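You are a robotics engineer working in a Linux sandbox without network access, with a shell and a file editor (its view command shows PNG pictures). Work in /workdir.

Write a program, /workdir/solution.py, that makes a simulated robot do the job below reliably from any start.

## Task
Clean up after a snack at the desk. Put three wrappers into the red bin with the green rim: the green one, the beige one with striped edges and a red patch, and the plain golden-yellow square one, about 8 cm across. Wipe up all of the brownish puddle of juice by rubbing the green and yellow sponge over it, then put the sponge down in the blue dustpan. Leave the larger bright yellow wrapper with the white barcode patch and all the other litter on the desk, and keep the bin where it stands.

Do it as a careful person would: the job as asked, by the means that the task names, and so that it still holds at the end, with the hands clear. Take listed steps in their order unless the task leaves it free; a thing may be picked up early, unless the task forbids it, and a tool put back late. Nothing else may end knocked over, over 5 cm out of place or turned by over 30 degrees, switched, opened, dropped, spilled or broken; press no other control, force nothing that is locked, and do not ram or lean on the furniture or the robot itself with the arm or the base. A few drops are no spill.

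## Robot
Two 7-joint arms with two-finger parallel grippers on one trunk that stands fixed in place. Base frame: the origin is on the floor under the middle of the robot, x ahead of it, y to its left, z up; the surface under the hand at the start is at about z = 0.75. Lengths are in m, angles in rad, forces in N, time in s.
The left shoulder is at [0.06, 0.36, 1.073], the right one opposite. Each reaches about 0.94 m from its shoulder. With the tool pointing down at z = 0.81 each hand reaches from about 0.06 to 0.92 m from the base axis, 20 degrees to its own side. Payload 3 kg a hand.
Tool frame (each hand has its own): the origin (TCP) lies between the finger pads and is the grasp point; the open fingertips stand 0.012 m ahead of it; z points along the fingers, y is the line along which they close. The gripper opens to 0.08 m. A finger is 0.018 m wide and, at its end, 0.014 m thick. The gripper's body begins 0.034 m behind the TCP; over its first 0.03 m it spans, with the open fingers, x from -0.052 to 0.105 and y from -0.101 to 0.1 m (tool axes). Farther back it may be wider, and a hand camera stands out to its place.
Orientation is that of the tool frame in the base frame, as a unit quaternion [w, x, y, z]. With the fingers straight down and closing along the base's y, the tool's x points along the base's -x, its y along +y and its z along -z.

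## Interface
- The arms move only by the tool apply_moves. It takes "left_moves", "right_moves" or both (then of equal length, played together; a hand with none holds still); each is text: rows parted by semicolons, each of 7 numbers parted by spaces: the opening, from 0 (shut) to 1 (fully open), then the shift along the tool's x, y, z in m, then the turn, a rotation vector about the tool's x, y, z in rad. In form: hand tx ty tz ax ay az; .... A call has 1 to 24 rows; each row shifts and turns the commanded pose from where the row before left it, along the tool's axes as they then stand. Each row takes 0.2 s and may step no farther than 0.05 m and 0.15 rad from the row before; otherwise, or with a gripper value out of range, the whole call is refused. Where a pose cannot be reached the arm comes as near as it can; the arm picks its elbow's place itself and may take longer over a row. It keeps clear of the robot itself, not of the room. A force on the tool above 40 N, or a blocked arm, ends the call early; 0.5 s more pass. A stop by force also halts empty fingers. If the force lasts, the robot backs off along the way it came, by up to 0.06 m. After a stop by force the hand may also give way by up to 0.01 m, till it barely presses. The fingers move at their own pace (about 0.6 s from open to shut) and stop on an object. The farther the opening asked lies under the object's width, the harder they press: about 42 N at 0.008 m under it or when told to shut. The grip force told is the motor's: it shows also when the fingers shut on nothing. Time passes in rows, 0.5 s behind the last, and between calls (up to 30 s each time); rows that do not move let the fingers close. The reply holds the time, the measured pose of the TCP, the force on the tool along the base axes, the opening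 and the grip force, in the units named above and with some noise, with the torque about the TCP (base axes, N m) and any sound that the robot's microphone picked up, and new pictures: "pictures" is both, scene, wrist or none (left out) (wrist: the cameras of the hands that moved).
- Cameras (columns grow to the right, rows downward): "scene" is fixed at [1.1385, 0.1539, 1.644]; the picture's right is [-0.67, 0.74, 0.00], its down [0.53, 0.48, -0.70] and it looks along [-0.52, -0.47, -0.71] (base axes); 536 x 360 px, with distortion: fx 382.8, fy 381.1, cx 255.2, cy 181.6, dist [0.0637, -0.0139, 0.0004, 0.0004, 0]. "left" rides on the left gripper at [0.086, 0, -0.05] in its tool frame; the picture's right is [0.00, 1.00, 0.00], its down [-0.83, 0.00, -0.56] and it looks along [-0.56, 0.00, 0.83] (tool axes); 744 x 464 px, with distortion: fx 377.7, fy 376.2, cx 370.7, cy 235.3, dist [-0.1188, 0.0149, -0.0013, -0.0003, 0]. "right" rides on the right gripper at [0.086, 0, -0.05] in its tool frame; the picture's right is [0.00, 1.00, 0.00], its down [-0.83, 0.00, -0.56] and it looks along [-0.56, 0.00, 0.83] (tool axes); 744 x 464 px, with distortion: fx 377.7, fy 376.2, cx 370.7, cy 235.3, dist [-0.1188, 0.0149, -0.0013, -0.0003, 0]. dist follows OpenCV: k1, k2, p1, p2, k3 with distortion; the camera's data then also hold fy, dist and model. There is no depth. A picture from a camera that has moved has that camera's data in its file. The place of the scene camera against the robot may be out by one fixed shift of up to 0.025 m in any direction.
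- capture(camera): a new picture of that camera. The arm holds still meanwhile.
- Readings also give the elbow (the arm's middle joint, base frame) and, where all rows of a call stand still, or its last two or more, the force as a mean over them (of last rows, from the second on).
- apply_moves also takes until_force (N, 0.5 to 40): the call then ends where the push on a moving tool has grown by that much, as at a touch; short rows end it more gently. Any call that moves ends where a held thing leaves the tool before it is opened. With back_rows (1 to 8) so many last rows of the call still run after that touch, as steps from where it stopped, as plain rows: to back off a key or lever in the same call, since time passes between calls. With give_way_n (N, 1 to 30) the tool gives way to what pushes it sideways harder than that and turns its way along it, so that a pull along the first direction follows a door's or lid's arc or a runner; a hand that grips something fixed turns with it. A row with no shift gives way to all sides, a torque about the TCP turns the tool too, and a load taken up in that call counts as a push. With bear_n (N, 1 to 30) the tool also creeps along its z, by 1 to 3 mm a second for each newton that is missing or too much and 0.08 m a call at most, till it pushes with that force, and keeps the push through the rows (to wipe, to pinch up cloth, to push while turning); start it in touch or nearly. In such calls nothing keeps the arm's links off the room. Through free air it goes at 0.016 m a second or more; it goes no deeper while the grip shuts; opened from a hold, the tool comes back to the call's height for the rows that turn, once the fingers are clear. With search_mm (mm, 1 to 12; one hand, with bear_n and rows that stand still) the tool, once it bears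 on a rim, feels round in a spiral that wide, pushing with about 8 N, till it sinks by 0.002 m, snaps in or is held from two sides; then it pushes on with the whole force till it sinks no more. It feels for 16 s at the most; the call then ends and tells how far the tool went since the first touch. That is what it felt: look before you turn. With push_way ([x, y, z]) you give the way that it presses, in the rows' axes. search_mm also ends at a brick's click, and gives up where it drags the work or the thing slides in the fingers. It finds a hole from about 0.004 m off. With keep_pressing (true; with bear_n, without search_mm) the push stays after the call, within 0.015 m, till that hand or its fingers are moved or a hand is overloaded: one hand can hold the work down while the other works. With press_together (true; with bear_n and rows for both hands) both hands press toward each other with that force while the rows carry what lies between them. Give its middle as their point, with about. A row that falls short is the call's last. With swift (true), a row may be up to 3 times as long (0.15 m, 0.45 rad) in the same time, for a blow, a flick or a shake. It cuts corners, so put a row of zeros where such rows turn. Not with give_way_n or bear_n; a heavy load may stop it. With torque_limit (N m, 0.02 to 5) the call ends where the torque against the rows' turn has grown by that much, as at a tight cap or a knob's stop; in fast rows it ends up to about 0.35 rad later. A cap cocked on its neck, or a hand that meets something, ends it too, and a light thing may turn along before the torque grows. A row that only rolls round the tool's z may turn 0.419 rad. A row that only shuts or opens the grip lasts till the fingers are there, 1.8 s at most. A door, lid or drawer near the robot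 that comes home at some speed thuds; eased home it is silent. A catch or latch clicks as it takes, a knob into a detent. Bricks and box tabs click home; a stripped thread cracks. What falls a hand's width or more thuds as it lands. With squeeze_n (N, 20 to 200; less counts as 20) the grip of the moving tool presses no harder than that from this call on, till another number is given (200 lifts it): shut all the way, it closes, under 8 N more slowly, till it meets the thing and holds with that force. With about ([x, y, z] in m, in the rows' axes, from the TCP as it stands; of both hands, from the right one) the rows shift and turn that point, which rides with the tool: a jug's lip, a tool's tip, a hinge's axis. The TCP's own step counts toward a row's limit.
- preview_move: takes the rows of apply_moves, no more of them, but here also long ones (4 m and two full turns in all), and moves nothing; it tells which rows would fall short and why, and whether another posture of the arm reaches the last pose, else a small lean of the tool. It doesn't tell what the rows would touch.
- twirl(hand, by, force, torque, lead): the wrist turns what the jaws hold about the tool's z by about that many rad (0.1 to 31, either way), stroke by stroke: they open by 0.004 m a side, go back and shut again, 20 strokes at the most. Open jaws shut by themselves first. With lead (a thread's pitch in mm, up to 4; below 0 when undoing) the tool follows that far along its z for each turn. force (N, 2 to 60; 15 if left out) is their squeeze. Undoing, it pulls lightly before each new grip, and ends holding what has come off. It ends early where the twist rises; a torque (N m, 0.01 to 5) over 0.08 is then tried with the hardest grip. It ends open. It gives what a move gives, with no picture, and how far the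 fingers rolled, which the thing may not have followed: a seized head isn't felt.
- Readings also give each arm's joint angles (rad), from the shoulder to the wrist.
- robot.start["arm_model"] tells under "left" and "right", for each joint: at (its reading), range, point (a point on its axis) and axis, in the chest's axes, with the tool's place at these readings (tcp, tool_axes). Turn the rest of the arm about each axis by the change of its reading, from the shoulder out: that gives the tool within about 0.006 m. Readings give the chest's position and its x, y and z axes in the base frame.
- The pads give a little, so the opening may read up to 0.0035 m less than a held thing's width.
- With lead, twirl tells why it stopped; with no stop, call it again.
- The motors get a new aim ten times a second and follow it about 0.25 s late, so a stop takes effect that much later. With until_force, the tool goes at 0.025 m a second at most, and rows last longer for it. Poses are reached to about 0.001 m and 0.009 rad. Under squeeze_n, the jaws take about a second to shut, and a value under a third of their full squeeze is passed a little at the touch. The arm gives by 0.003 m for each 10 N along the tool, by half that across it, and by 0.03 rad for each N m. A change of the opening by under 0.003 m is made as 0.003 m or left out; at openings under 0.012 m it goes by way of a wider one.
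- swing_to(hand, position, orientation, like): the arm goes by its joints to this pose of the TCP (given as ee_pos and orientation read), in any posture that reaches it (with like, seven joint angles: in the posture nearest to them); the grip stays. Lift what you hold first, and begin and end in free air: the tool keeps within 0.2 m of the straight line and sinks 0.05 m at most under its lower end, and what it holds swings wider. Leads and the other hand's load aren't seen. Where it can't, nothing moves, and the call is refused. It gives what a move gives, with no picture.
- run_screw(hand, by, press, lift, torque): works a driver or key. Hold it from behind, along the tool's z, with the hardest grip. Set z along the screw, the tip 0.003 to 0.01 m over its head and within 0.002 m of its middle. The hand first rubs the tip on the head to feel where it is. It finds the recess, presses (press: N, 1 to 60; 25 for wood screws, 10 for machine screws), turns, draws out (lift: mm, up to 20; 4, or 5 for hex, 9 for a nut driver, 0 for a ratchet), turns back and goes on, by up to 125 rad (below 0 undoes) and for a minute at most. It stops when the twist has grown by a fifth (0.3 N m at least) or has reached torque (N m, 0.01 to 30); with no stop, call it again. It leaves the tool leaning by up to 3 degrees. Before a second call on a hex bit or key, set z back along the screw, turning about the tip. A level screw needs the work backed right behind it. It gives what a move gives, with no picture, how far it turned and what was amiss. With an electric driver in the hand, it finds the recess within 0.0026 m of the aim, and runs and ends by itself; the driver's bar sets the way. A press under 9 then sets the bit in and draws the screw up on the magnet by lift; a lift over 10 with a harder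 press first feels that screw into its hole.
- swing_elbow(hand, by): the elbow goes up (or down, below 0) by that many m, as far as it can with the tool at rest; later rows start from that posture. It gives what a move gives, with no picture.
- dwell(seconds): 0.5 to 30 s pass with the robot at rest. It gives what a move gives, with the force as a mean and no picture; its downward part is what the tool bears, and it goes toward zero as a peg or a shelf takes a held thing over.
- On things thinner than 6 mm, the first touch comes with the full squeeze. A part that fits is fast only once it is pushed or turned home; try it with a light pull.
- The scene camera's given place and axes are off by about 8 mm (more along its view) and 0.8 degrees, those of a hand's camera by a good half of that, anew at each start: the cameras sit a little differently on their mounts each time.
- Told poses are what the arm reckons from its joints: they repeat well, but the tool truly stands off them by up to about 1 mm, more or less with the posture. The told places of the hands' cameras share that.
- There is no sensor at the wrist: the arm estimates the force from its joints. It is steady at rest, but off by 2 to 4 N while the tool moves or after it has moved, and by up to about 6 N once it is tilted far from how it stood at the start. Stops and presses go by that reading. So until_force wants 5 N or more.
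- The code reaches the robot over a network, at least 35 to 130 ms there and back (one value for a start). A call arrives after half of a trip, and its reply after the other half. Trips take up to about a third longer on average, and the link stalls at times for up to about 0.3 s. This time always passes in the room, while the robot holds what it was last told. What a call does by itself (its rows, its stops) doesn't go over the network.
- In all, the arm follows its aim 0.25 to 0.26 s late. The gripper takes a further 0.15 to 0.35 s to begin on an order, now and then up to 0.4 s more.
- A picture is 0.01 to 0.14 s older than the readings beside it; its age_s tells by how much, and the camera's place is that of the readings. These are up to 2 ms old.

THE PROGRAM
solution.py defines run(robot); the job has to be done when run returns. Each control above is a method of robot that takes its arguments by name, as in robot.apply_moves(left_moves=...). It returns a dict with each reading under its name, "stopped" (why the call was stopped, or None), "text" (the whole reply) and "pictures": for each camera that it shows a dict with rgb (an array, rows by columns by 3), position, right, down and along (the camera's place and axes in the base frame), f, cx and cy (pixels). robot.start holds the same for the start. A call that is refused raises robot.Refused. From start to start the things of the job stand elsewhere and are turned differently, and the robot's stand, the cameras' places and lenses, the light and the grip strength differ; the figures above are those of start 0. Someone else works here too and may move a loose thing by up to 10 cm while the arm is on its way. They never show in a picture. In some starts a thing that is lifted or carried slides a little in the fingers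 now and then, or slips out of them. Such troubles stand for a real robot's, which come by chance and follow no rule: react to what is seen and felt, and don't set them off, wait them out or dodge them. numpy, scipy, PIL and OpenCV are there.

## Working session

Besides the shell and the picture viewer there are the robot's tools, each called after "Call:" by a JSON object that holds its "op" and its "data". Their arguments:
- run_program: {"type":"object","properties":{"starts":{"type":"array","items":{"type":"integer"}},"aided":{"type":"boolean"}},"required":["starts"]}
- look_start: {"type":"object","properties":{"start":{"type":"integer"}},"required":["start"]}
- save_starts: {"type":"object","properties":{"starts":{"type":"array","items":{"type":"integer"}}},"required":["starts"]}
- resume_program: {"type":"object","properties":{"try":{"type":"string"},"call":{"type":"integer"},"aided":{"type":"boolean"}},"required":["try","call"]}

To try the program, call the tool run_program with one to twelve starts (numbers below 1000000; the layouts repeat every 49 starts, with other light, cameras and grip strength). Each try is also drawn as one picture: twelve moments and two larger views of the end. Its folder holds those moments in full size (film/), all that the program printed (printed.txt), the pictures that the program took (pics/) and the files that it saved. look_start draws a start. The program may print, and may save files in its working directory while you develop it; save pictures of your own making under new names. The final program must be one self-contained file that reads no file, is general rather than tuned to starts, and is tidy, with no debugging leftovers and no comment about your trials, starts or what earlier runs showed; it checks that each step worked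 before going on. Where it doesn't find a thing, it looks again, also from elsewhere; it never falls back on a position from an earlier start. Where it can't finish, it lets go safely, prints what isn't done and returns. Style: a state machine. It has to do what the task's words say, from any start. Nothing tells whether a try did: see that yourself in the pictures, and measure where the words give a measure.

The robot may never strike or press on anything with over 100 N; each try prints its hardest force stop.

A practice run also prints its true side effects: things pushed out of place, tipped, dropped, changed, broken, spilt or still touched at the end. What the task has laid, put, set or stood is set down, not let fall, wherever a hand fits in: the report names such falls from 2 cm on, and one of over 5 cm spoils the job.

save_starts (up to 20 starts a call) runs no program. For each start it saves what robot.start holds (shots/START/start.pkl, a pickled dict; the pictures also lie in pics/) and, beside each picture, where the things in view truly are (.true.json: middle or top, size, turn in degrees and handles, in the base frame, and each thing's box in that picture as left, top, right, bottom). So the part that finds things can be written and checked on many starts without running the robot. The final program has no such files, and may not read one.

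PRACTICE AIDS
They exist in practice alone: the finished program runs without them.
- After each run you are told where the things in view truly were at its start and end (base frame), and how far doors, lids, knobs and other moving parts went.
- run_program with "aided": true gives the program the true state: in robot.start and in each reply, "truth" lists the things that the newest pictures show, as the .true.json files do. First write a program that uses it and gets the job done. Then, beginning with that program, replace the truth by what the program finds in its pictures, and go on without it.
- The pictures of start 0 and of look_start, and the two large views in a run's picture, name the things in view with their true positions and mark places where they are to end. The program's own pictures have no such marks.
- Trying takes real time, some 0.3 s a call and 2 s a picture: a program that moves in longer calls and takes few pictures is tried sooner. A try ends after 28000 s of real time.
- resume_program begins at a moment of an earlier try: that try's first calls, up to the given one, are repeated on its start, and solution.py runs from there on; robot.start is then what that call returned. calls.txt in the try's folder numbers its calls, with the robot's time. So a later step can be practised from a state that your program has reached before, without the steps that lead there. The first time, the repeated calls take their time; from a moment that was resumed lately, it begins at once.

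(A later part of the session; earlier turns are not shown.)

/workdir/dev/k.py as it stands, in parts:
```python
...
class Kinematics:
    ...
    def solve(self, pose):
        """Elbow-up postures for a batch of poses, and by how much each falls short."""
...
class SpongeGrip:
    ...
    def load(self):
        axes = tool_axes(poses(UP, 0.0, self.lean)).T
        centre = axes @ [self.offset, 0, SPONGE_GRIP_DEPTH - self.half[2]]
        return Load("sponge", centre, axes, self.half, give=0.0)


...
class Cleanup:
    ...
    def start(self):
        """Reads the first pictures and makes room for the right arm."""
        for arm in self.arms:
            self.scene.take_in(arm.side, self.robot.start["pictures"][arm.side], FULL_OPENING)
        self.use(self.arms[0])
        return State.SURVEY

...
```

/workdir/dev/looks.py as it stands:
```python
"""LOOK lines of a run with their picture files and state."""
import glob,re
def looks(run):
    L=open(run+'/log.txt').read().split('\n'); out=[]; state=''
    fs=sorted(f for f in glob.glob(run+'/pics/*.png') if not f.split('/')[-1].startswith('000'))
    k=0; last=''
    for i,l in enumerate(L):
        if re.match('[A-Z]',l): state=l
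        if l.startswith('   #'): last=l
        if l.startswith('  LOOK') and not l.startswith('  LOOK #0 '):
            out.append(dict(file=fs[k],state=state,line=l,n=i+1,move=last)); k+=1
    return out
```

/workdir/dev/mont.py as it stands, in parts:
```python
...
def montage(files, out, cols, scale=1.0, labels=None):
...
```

```bash
cd /workdir; cat > /tmp/q1.py <<'E'
import sys,glob,re,pickle; sys.path.insert(0,'dev')
from k import *
np.set_printoptions(suppress=True,precision=2,linewidth=170)
st=pickle.load(open('shots/0/start.pkl','rb')); K={s[0]:Kinematics(st,s) for s in ('left','right')}
print(K['r'].low,K['r'].high)
rows=[]
for f in sorted(glob.glob('runs/02[012]*/log.txt')+glob.glob('runs/019*/log.txt')):
    state=''
    for l in open(f):
        if re.match('[A-Z]',l): state=l.split()[0]
        m=re.match(r'   #(\d+) t\S+ r n\d+ \[(.*?)\].* q \[(.*?)\]',l)
        if m: rows.append((f[5:18],state,int(m[1]),np.array(m[2].split(),float),np.array(m[3].split(),float)))
P=np.array([r[3] for r in rows]); Q=np.array([r[4] for r in rows]); M,s=K['r'].solve(P); M=M.angles
print(len(P),'real q6 pct',np.percentile(Q[:,5],[0,1,5,25,50]),'|q5|',np.percentile(abs(Q[:,4]),[50,90,99,100]))
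seen=set()
for i in np.argsort(Q[:,5]):
    r=rows[i]
    if Q[i,5]>0.25: break
    if (r[0],r[1]) in seen: continue
    seen.add((r[0],r[1])); print(r[0],r[1][:9],r[2],P[i],Q[i],M[i])
E
python3 /tmp/q1.py | head -50; grep -h "approached" runs/022_start1988/log.txt | head -1 | cut -c150-520; grep -l "approached" runs/0[12]*/log.txt
```

```text
[-2.8  -1.67 -2.8   0.62 -2.8  -0.52 -3.59] [2.8  1.67 2.8  2.98 2.8  3.06 2.02]
3578 real q6 pct [-0.6 -0.6  0.   0.4  0.8] |q5| [0.2 0.6 2.8 2.9]
022_start1988 CHECK_PUD 110 [ 0.43 -0.21  0.83  0.97 -0.05  0.13] [-0.2  0.5  0.6  2.1  2.9 -0.6 -3.5] [ 0.31  0.12  0.09  2.71  0.4   0.34 -0.96]
022_start1988 RECOVER 101 [ 0.43 -0.23  0.84  0.62 -0.04  0.18] [-0.4  0.5  0.7  2.2  2.9 -0.6 -3.3] [ 0.25  0.06  0.09  2.73  0.5   0.38 -0.75]
022_start1988 WIPE 72 [ 0.4  -0.22  0.8   1.38  0.06  0.31] [-0.7  0.7  1.2  2.5  1.9 -0.4 -3.1] [ 0.15  0.21  0.33  2.72  1.39  0.19 -2.28]
022_start1988 SET_ASIDE 148 [ 0.46 -0.12  0.89  0.6   0.26  0.17] [ 0.   0.4  0.7  2.2  2.5 -0.4 -2.6] [ 0.52  0.06  0.04  2.71  0.11  0.05 -0.15]
019_start1512 WIPE 183 [ 0.4  -0.23  0.77  1.35  0.07  0.32] [-0.2  0.5  0.2  2.5 -1.8 -0.3  0.4] [-0.07  0.33  0.51  2.66  1.57  0.1  -2.51]
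020_start1512 WIPE 69 [ 0.4  -0.22  0.77  1.34  0.07  0.31] [-0.4  0.5  0.4  2.7 -1.2 -0.2 -0.2] [-0.08  0.34  0.54  2.65  1.59  0.08 -2.5 ]
022_start1980 TAKE_SPON 63 [ 0.51 -0.23  0.78  0.33  0.3   0.1 ] [ 0.3  0.4 -0.   2.6 -0.2 -0.2  0.1] [ 0.21  0.45  0.06  2.62  0.04 -0.23 -0.11]
021_start1975 WIPE 66 [ 0.4  -0.23  0.77  1.16  0.1   0.2 ] [-0.3  0.4  0.6  2.9  0.1 -0.2 -1. ] [-0.34  0.41  0.8   2.75  1.14 -0.16 -1.9 ]
022_start1991 STOW_SPON 103 [ 0.69 -0.53  0.78 -0.13  0.46 -0.07] [-0.4  0.7  0.1  2.1  0.2 -0.1 -0.4] [-0.37  0.71  0.12  2.07  0.07 -0.1  -0.24]
019_start1498 WIPE 209 [ 0.4  -0.22  0.77  1.42  0.03  0.17] [-0.2  0.3  0.5  2.8  0.  -0.1 -1.2] [-0.01  0.32  0.48  2.76  0.83 -0.01 -1.81]
021_start1977 WIPE 70 [ 0.4  -0.27  0.77  1.35  0.07  0.26] [-0.6  0.4  0.8  2.9  0.2 -0.1 -1.5] [-0.14  0.31  0.5   2.71  1.38  0.08 -2.39]
022_start1980 WIPE 68 [ 0.4  -0.28  0.77  1.31  0.08  0.3 ] [-0.7  0.5  0.5  2.8 -1.1 -0.1 -0.5] [-0.09  0.29  0.42  2.7   1.52  0.14 -2.52]
019_start1490 WIPE 172 [ 0.41 -0.28  0.77  1.38  0.04  0.16] [-0.5  0.3  0.5  2.8 -0.5 -0.  -0.9] [-0.13  0.3   0.46  2.77  0.89  0.01 -1.96]
022_start1985 WIPE 66 [ 0.47 -0.24  0.8   0.79  0.25  0.25] [ 0.1  0.3  0.4  2.5  1.8  0.  -2.2] [-0.56  0.46  0.92  2.69  0.86 -0.25 -1.41]
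022_start1985 TAKE_SPON 65 [ 0.5  -0.23  0.8   0.89  0.26  0.25] [ 0.1  0.4  0.4  2.5  1.6  0.  -2.1] [-0.41  0.44  0.73  2.65  0.6  -0.19 -1.28]
021_start1975 TAKE_SPON 64 [ 0.51 -0.23  0.8   0.63  0.18  0.12] [ 0.1  0.3  0.2  2.6  0.2  0.  -0.6] [ 0.11  0.35  0.18  2.59  0.21  0.01 -0.57]
019_start1490 TAKE_SPON 168 [ 0.52 -0.23  0.78  0.3   0.16  0.07] [ 0.2  0.4  0.1  2.5 -0.1  0.   0.1] [ 0.22  0.42  0.06  2.54  0.07  0.01 -0.09]
021_start1967 WIPE 66 [ 0.35 -0.21  0.77  1.35 -0.01 -0.  ] [ 0.2  0.2  0.1  2.9 -0.6  0.  -0.4] [ 0.47  0.22 -0.01  2.91 -0.01  0.02 -0.88]
021_start1965 WIPE 70 [ 0.36 -0.24  0.77 -1.05 -0.01  0.  ] [ 0.2  0.2  0.   2.9 -0.3  0.   1.6] [0.36 0.22 0.01 2.91 0.02 0.02 1.41]
019_start1497 WIPE 233 [ 0.37 -0.23  0.77  1.74 -0.03  0.15] [ 0.   0.3  0.5  2.8  0.8  0.  -2.1] [ 0.14  0.25  0.36  2.82  0.94  0.08 -2.2 ]
019_start1515 WIPE 220 [ 0.34 -0.21  0.77  2.03 -0.04  0.06] [-0.1  0.3  0.4  2.9 -0.7  0.  -1.1] [ 0.32  0.23  0.26  2.9   0.53  0.03 -1.99]
022_start1974 WIPE 72 [ 0.41 -0.29  0.77 -1.04  0.05 -0.07] [ 0.4  0.3 -0.2  2.8 -0.5  0.   1.7] [ 0.37  0.27 -0.22  2.8  -0.46  0.04  1.66]
019_start1484 WIPE 175 [ 0.41 -0.29  0.77 -1.34  0.01 -0.01] [ 0.2  0.2 -0.   2.8 -0.1  0.   1.6] [ 0.22  0.25 -0.04  2.83 -0.09  0.05  1.61]
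021_start1977 TAKE_SPON 63 [ 0.54 -0.27  0.78  0.74  0.2   0.18] [-0.2  0.5  0.4  2.5  0.4 -0.  -1. ] [-0.17  0.46  0.37  2.51  0.38 -0.03 -0.98]
021_start1962 WIPE 69 [ 0.45 -0.24  0.77  1.36  0.04  0.16] [-0.1  0.4  0.4  2.7  0.2  0.  -1.4] [ 0.02  0.34  0.33  2.67  0.57  0.06 -1.6 ]
019_start1477 WIPE 214 [ 0.36 -0.21  0.77  1.25  0.    0.  ] [ 0.2  0.2  0.1  2.9 -0.7  0.1 -0.3] [ 0.47  0.23 -0.    2.89 -0.    0.02 -0.78]
021_start1963 PINCH_WRA 42 [ 0.37 -0.1   0.76  0.21  0.    0.  ] [ 0.5  0.4  0.1  2.6 -0.4  0.1  0.8] [ 0.71  0.35 -0.    2.66 -0.    0.13  0.5 ]
021_start1962 PINCH_WRA 46 [ 0.35 -0.1   0.76  0.42 -0.01 -0.  ] [ 0.5  0.3  0.1  2.7 -0.4  0.1  0.6] [0.72 0.33 0.01 2.7  0.01 0.12 0.29]
022_start1974 PINCH_WRA 45 [ 0.34 -0.06  0.76  0.41 -0.   -0.  ] [ 0.6  0.4  0.2  2.6 -0.4  0.1  0.7] [0.82 0.35 0.   2.66 0.   0.13 0.41]
019_start1492 WIPE 123 [ 0.45 -0.24  0.78  1.48  0.01  0.16] [-0.2  0.4  0.4  2.7  0.   0.1 -1.3] [ 0.05  0.33  0.27  2.67  0.55  0.11 -1.72]
019_start1492 TAKE_SPON 119 [ 0.56 -0.23  0.78  0.68  0.14  0.1 ] [ 0.2  0.5  0.1  2.4  0.1  0.1 -0.5] [ 0.17  0.48  0.1   2.4   0.12  0.11 -0.55]
019_start1479 SET_ASIDE 155 [ 0.37 -0.17  0.77  0.6   0.01 -0.  ] [ 0.4  0.3  0.1  2.8 -0.4  0.1  0.2] [ 0.56  0.27 -0.01  2.79 -0.03  0.08 -0.02]
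019_start1479 PINCH_WRA 164 [ 0.38 -0.17  0.76 -0.2  -0.03  0.01] [ 0.3  0.3  0.2  2.8 -0.4  0.1  1. ] [0.51 0.3  0.04 2.77 0.08 0.09 0.66]
022_start1988 TAKE_SPON 62 [ 0.57 -0.18  0.78  1.43  0.15  0.3 ] [ 0.   0.5  0.4  2.3  0.7  0.1 -1.8] [-0.08  0.56  0.42  2.33  0.48  0.07 -1.65]
019_start1477 SET_ASIDE 177 [ 0.32 -0.07  0.77  0.76  0.    0.  ] [ 0.5  0.3  0.2  2.7 -0.5  0.1  0.4] [0.84 0.3  0.   2.71 0.   0.12 0.08]
021_start1962 TAKE_SPON 65 [ 0.55 -0.22  0.78  1.31  0.14  0.14] [ 0.1  0.5  0.2  2.4  0.1  0.1 -1.2] [ 0.11  0.48  0.17  2.41  0.21  0.09 -1.27]
022_start1980 PINCH_WRA 44 [ 0.29 -0.03  0.76  0.19  0.02  0.01] [ 0.7  0.4  0.2  2.7 -0.5  0.1  1.2] [ 0.98  0.35 -0.02  2.68 -0.04  0.1   0.81]
021_start1965 PINCH_WRA 46 [ 0.26 -0.1   0.77  0.44 -0.05 -0.03] [ 0.6  0.3  0.2  2.9 -0.3  0.1  0.6] [0.87 0.26 0.06 2.86 0.15 0.08 0.34]
022_start1987 WIPE 70 [ 0.35 -0.22  0.77  2.   -0.07  0.14] [ 0.1  0.2  0.4  2.9  0.7  0.1 -2.2] [ 0.25  0.23  0.28  2.83  0.89  0.12 -2.36]
022_start1961 PINCH_WRA 43 [ 0.27 -0.08  0.77  0.4  -0.06 -0.02] [ 0.6  0.3  0.2  2.8 -0.3  0.1  0.7] [0.87 0.28 0.06 2.81 0.15 0.11 0.39]
019_start1484 PINCH_WRA 99 [ 0.33 -0.07  0.76  0.37  0.    0.  ] [ 0.5  0.4  0.2  2.6 -0.5  0.1  0.8] [ 0.82  0.35 -0.    2.67 -0.    0.12  0.46]
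019_start1498 TAKE_SPON 204 [ 0.57 -0.19  0.78  1.44  0.13  0.16] [ 0.   0.5  0.3  2.3 -0.1  0.1 -1.1] [ 0.15  0.51  0.18  2.34  0.22  0.13 -1.36]
019_start1512 PINCH_WRA 154 [ 0.42 -0.15  0.76  1.04  0.    0.02] [ 0.3  0.4  0.1  2.6 -0.3  0.1 -0.3] [ 0.5   0.37  0.02  2.63  0.04  0.14 -0.55]
022_start1982 TAKE_SPON 65 [ 0.56 -0.22  0.78  0.66  0.12  0.09] [ 0.1  0.5  0.1  2.4  0.1  0.1 -0.5] [ 0.18  0.47  0.09  2.39  0.12  0.14 -0.52]
021_start1968 PINCH_WRA 44 [ 0.27 -0.09  0.76  0.51 -0.06 -0.03] [ 0.6  0.3  0.2  2.8 -0.4  0.1  0.6] [0.87 0.27 0.06 2.82 0.16 0.11 0.26]
019_start1471 PINCH_WRA 143 [ 0.27 -0.08  0.77  0.33 -0.05 -0.02] [ 0.5  0.3  0.3  2.8 -0.4  0.1  0.9] [0.88 0.28 0.06 2.81 0.15 0.11 0.47]
021_start1972 WIPE 68 [ 0.4  -0.22  0.77  1.46 -0.    0.04] [-0.   0.3  0.3  2.8 -0.5  0.1 -0.7] [ 0.34  0.28  0.08  2.78  0.17  0.08 -1.21]
019_start1491 WIPE 163 [ 0.46 -0.25  0.77 -1.09  0.01 -0.01] [ 0.2  0.3  0.1  2.6 -0.2  0.2  1.5] [ 0.29  0.33 -0.02  2.64 -0.04  0.16  1.39]
f reach, approached as far as the arm can: row 6 (row 6: joint 5, 6 at its end (1 is at the shoulder); short by 0.01 m and 0.087 rad)
runs/022_start1988/log.txt
```

```bash
cd /workdir; sed -n '78,131p' runs/022_start1991/log.txt | sed 's/ q \[[^]]*\]//' | grep -v plan_ | cut -c1-150; cat > /tmp/q2.py <<'E'
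import sys; sys.path.insert(0,'dev')
from looks import looks; from mont import montage
L=looks('runs/022_start1991'); c=[l for l in L if l['state'].startswith(('CHECK_BIN','DISCARD_WRAPPER golden'))][1:]
montage([l['file'] for l in c],'view/a.png',2,0.9,[l['state'] for l in c])
E
python3 /tmp/q2.py
```

```text
DISCARD_WRAPPER golden wrapper t97
   #47 t100.2 r n7 [0.474 -0.073 0.955 0.512 0.008 0.008] F [1 0 -1] w0.0014 g20 clr 71/99/99  
   #48 t103.0 r n10 [0.734 -0.233 1.124 0.275 -0.217 -0.066] F [1 -1 -0] w0.0014 g21 clr 99/99/99  
  LOOK #49 right eye [0.67 -0.25 1.19] | rail0.906, bin[0.678 -0.251] part, dustpan[0.698 -0.523]
   #50 t105.2 r n4 [0.675 -0.252 1.014 0.267 -0.009 -0.005] F [1 0 -2] w0.0014 g20 clr 91/99/99  
   #51 t109.4 r n18 [0.675 -0.251 0.935 0.267 -0.008 -0.003] F [0 0 -1] w0.0014 g21 clr 17/99/99 {'until_force': 12} 
   #52 t111.3 r n2 [0.675 -0.252 0.935 0.267 -0.008 -0.003] F [0 0 -1] w0.0801 g0 clr 17/99/99  
   #53 t112.9 r n5 [0.675 -0.252 0.995 0.267 -0.008 -0.003] F [-0 0 -1] w0.0801 g0 clr 52/99/99  
CHECK_BIN golden wrapper t113
   #54 t115.3 r n5 [0.681 -0.251 1.134 0.234 -0.432 -0.104] F [-1 0 -1] w0.0801 g0 clr 99/99/99  
  LOOK #55 right eye [0.63 -0.27 1.22] | rail0.906, bin[0.677 -0.251], dustpan[0.698 -0.525], sponge[0.501 -0.215] part
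!! TROUBLE check_bin Trouble('the golden wrapper does not show in the bin')
  DEBUG [0.0, 14.2, 0.0, 156.5, 0.3, 0.3, 0.0, 3.8, 2.0, 0.0, 0.3, 4.0]
RECOVER golden wrapper t115
   #56 t117.0 r n2 [0.681 -0.251 1.135 0.234 -0.432 -0.104] F [-1 -1 -1] w0.0801 g0 clr 99/99/99  
   #57 t117.8 r n1 [0.681 -0.250 1.149 0.236 -0.432 -0.104] F [-0 -0 -1] w0.0801 g0 clr 99/99/99  
SURVEY golden wrapper t118
   #58 t120.3 r n8 [0.640 -0.351 1.292 0.684 0.082 0.057] F [1 0 -2] w0.0801 g0 clr 99/99/99  
  LOOK #59 right eye [0.57 -0.41 1.34] | rail0.906, bin[0.678 -0.253], tumbler[0.929 -0.083], dustpan[0.698 -0.525] part
PINCH_WRAPPER golden wrapper t120
   #60 t123.8 r n9 [0.690 -0.242 1.025 0.699 -0.384 -0.310] F [-2 -0 0] w0.0801 g0 clr 71/99/99  
  LOOK #61 right eye [0.65 -0.28 1.11] | rail0.906, bin[0.678 -0.252] part, dustpan[0.697 -0.522] part, puddle[0.364 -0.217] part
   #62 t126.8 r n7 [0.692 -0.253 1.023 0.093 -0.502 -0.040] F [-0 -0 -1] w0.0801 g0 clr 70/99/99  
  LOOK #63 right eye [0.64 -0.26 1.11] | rail0.906, bin[0.678 -0.251] part, dustpan[0.697 -0.524] part
   #64 t130.4 r n11 [0.504 -0.099 1.160 0.997 -0.277 -0.413] F [0 0 -2] w0.0801 g0 clr 99/99/99  
  LOOK #65 right eye [0.48 -0.14 1.25] | rail0.906, bin[0.678 -0.250], dustpan[0.698 -0.518] part, sponge[0.501 -0.213], puddle[0.353 -0.232]
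   #66 t133.4 r n7 [0.706 -0.010 1.106 0.759 0.148 -0.338] F [0 0 -3] w0.0801 g0 clr 99/99/99  
  LOOK #67 right eye [0.64 -0.05 1.17] | rail0.906, tumbler[0.929 -0.091] part
   #68 t138.5 r n17 [0.714 -0.573 1.147 0.477 -0.224 -0.172] F [-0 0 -2] w0.0801 g0 clr 99/99/99  
  LOOK #69 right eye [0.65 -0.60 1.22] | rail0.906, bin[0.675 -0.254] part, dustpan[0.698 -0.532], sponge[0.498 -0.215], large[0.422 -0.389] part
   #70 t144.4 r n21 [0.609 0.127 1.127 1.364 0.139 -0.184] F [2 0 -3] w0.0801 g0 clr 99/99/99  
  LOOK #71 right eye [0.58 0.06 1.19] | rail0.906
   #72 t149.6 r n19 [0.406 -0.499 1.163 0.336 -0.471 -0.160] F [-1 -1 -2] w0.0801 g0 clr 99/99/99  
  LOOK #73 right eye [0.36 -0.52 1.25] | rail0.906, dustpan[0.696 -0.529] part, large[0.415 -0.391], puddle[0.350 -0.237]
   #74 t154.9 r n19 [0.353 0.152 1.161 1.531 -0.029 -0.504] F [0 -1 -2] w0.0801 g0 clr 99/99/99  
  LOOK #75 right eye [0.35 0.10 1.25] | rail0.906
CHECK_BIN golden wrapper t155
   #76 t159.5 r n15 [0.686 -0.238 1.140 0.871 -0.321 -0.383] F [-0 0 -2] w0.0801 g0 clr 99/99/99  
  LOOK #77 right eye [0.66 -0.28 1.23] | rail0.906, bin[0.678 -0.252], dustpan[0.698 -0.530], puddle[0.355 -0.235]
  DEBUG [0.0, 16.6, 0.1, 140.2, 0.5, 0.2, 0.1, 6.0, 11.6, 0.0, 0.4, 5.9]
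TAKE_SPONGE puddle t160
```

View /workdir/view/a.png

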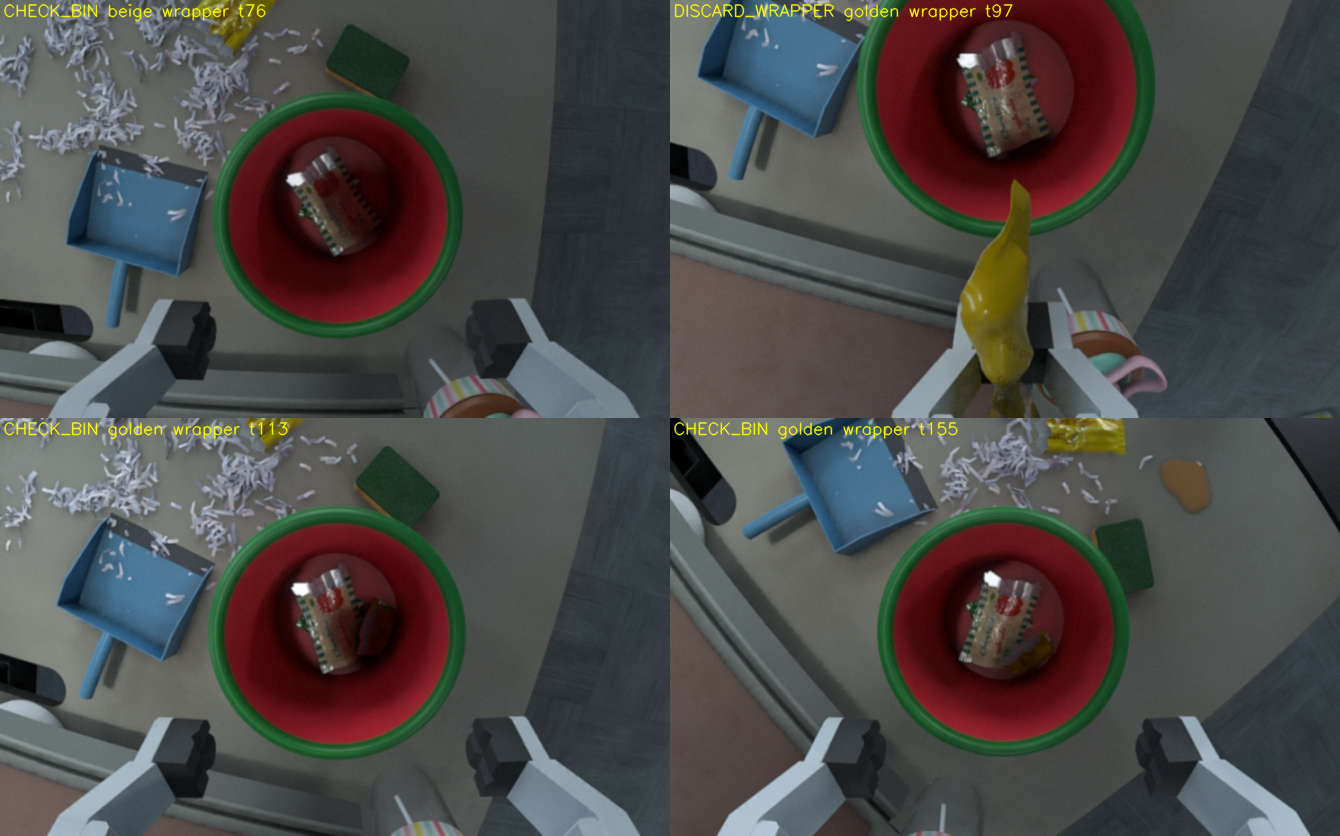

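```bash
cd /workdir/dev; wc -l p*.py; cat build.sh; cat p1_base.py
```

```text
  128 p1_base.py
  500 p2_see.py
  160 p3_kin.py
  374 p4_plan.py
  114 p5_arm.py
  382 p6_job.py
   82 p9_dev.py
 1740 total
#!/bin/bash
cd /workdir
cat dev/p1_base.py dev/p2_see.py dev/p3_kin.py dev/p4_plan.py dev/p5_arm.py dev/p6_job.py > dev/k.py
if [ "$1" = dev ]; then cat dev/k.py dev/p9_dev.py > solution.py; elif [ "$1" = final ]; then cp dev/k.py solution.py; fi
python3 -m py_compile dev/k.py
"""Cleans up a desk: three wrappers into the bin, the juice wiped up, the sponge into the dustpan.

The hand cameras find the things by colour and shape. Each pose of the hand is chosen among
many for reach and for clearance from what stands about. A state machine runs the steps, checks
each one by touch and by sight, and repeats what did not work.
"""
from collections import Counter
from contextlib import suppress
from dataclasses import dataclass, field
from enum import Enum, auto

import cv2
import numpy as np
from scipy import ndimage, optimize
from scipy.spatial import distance
from scipy.spatial.transform import Rotation

# Lengths are in m, angles in rad, forces in N.
DESK = 0.75
UP = np.array([0.0, 0.0, 1.0])
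RANDOM = np.random.default_rng(0)

FINGERS_DOWN = np.diag([-1.0, 1.0, -1.0])
FULL_OPENING = 0.08
FINGERTIP = 0.012
WRIST_BEHIND_TCP = 0.207
WRIST_RANGE = 0.80
CAMERA_PLACE = np.array([0.086, 0.0, -0.05])
CAMERA_SLANT = 0.598
# The outline of the white side of a fully open finger, as y and z in the tool frame.
FINGER_OUTLINE = [(0.0395, -0.0123), (0.0493, -0.0026), (0.0493, 0.0117), (0.0540, 0.0117),
                  (0.0540, -0.0011), (0.0645, -0.0180)]
FINGER_SIDE = 0.009

BIN_TOP = DESK + 0.202
BIN_MOUTH = 0.090
BIN_RIM = 0.112
SPONGE_HALF = np.array([0.046, 0.031, 0.016])
CAP_HEIGHT = DESK + 0.244
RAIL_TOP = DESK + 0.130

# The dustpan's own frame: the origin is the middle of its floor, x runs towards the handle.
PAN_HALF = np.array([0.069, 0.084])
PAN_FLOOR = 0.003
PAN_WALL = 0.055
PAN_LIP = 0.022
PAN_HANDLE = 0.106


# ---------------------------------------------------------------------------------- geometry

def heading(angle):
    """Level unit vectors at these angles from the base's x."""
    return np.stack([np.cos(angle), np.sin(angle), np.zeros_like(angle)], axis=-1)


def along(angle, ahead, aside=0.0):
    """Level vectors given by their parts along a bearing and to the left of it."""
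    return (heading(angle) * np.asarray(ahead)[..., None]
            + heading(angle + np.pi / 2) * np.asarray(aside)[..., None])


def bearing(vector):
    return np.arctan2(vector[..., 1], vector[..., 0])


def wrapped(angle, period=2 * np.pi):
    return (angle + period / 2) % period - period / 2


def turned(vector):
    return Rotation.from_rotvec(vector).as_matrix()


def at_height(point, z):
    return np.array([point[0], point[1], z])


def level_distance(a, b):
    return np.linalg.norm(np.asarray(a)[..., :2] - np.asarray(b)[..., :2], axis=-1)


def poses(position, yaw, ahead=0.0, aside=0.0):
    """Poses of the hand as x, y, z, yaw and a level vector for its lean.

    At zero lean the fingers point down and the camera faces `yaw`. The fingertips lean `ahead`
    along that bearing and `aside` to the left of it.
    """
    yaw = np.asarray(yaw, float)
    lean = along(yaw, ahead, aside)[..., :2]
    position = np.broadcast_to(position, yaw.shape + (3,))
    return np.concatenate([position, yaw[..., None], lean], axis=-1)


def tool_axes(pose):
    tilt = turned(np.stack([pose[..., 5], -pose[..., 4], 0 * pose[..., 3]], axis=-1))
    return tilt @ turned(UP * pose[..., 3:4]) @ FINGERS_DOWN


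def carrying(pose, point, place):
    """The poses shifted so that a point of the tool frame comes to lie at `place`."""
    offset = (tool_axes(pose) @ np.asarray(point)[..., None])[..., 0]
    return np.concatenate([place - offset, pose[..., 3:]], axis=-1)


def raised(pose, by):
    return pose + [0, 0, by, 0, 0, 0]


def combinations(*choices):
    return [grid.ravel() for grid in np.meshgrid(*choices, indexing="ij")]


def ring(centre, radius, z, spacing=0.015):
    angles = np.linspace(0, 2 * np.pi, int(2 * np.pi * radius / spacing) + 4, endpoint=False)
    return at_height(centre, z) + radius * heading(angles)


def chain(*points, spacing=0.008):
    """Points along the straight lines from each of the given points to the next."""
    return np.vstack([np.linspace(a, b, int(np.linalg.norm(np.subtract(b, a)) / spacing) + 2)
                      for a, b in zip(points, points[1:])])


def corners(low, high):
    return np.stack(combinations(*zip(low, high)), axis=1)
```

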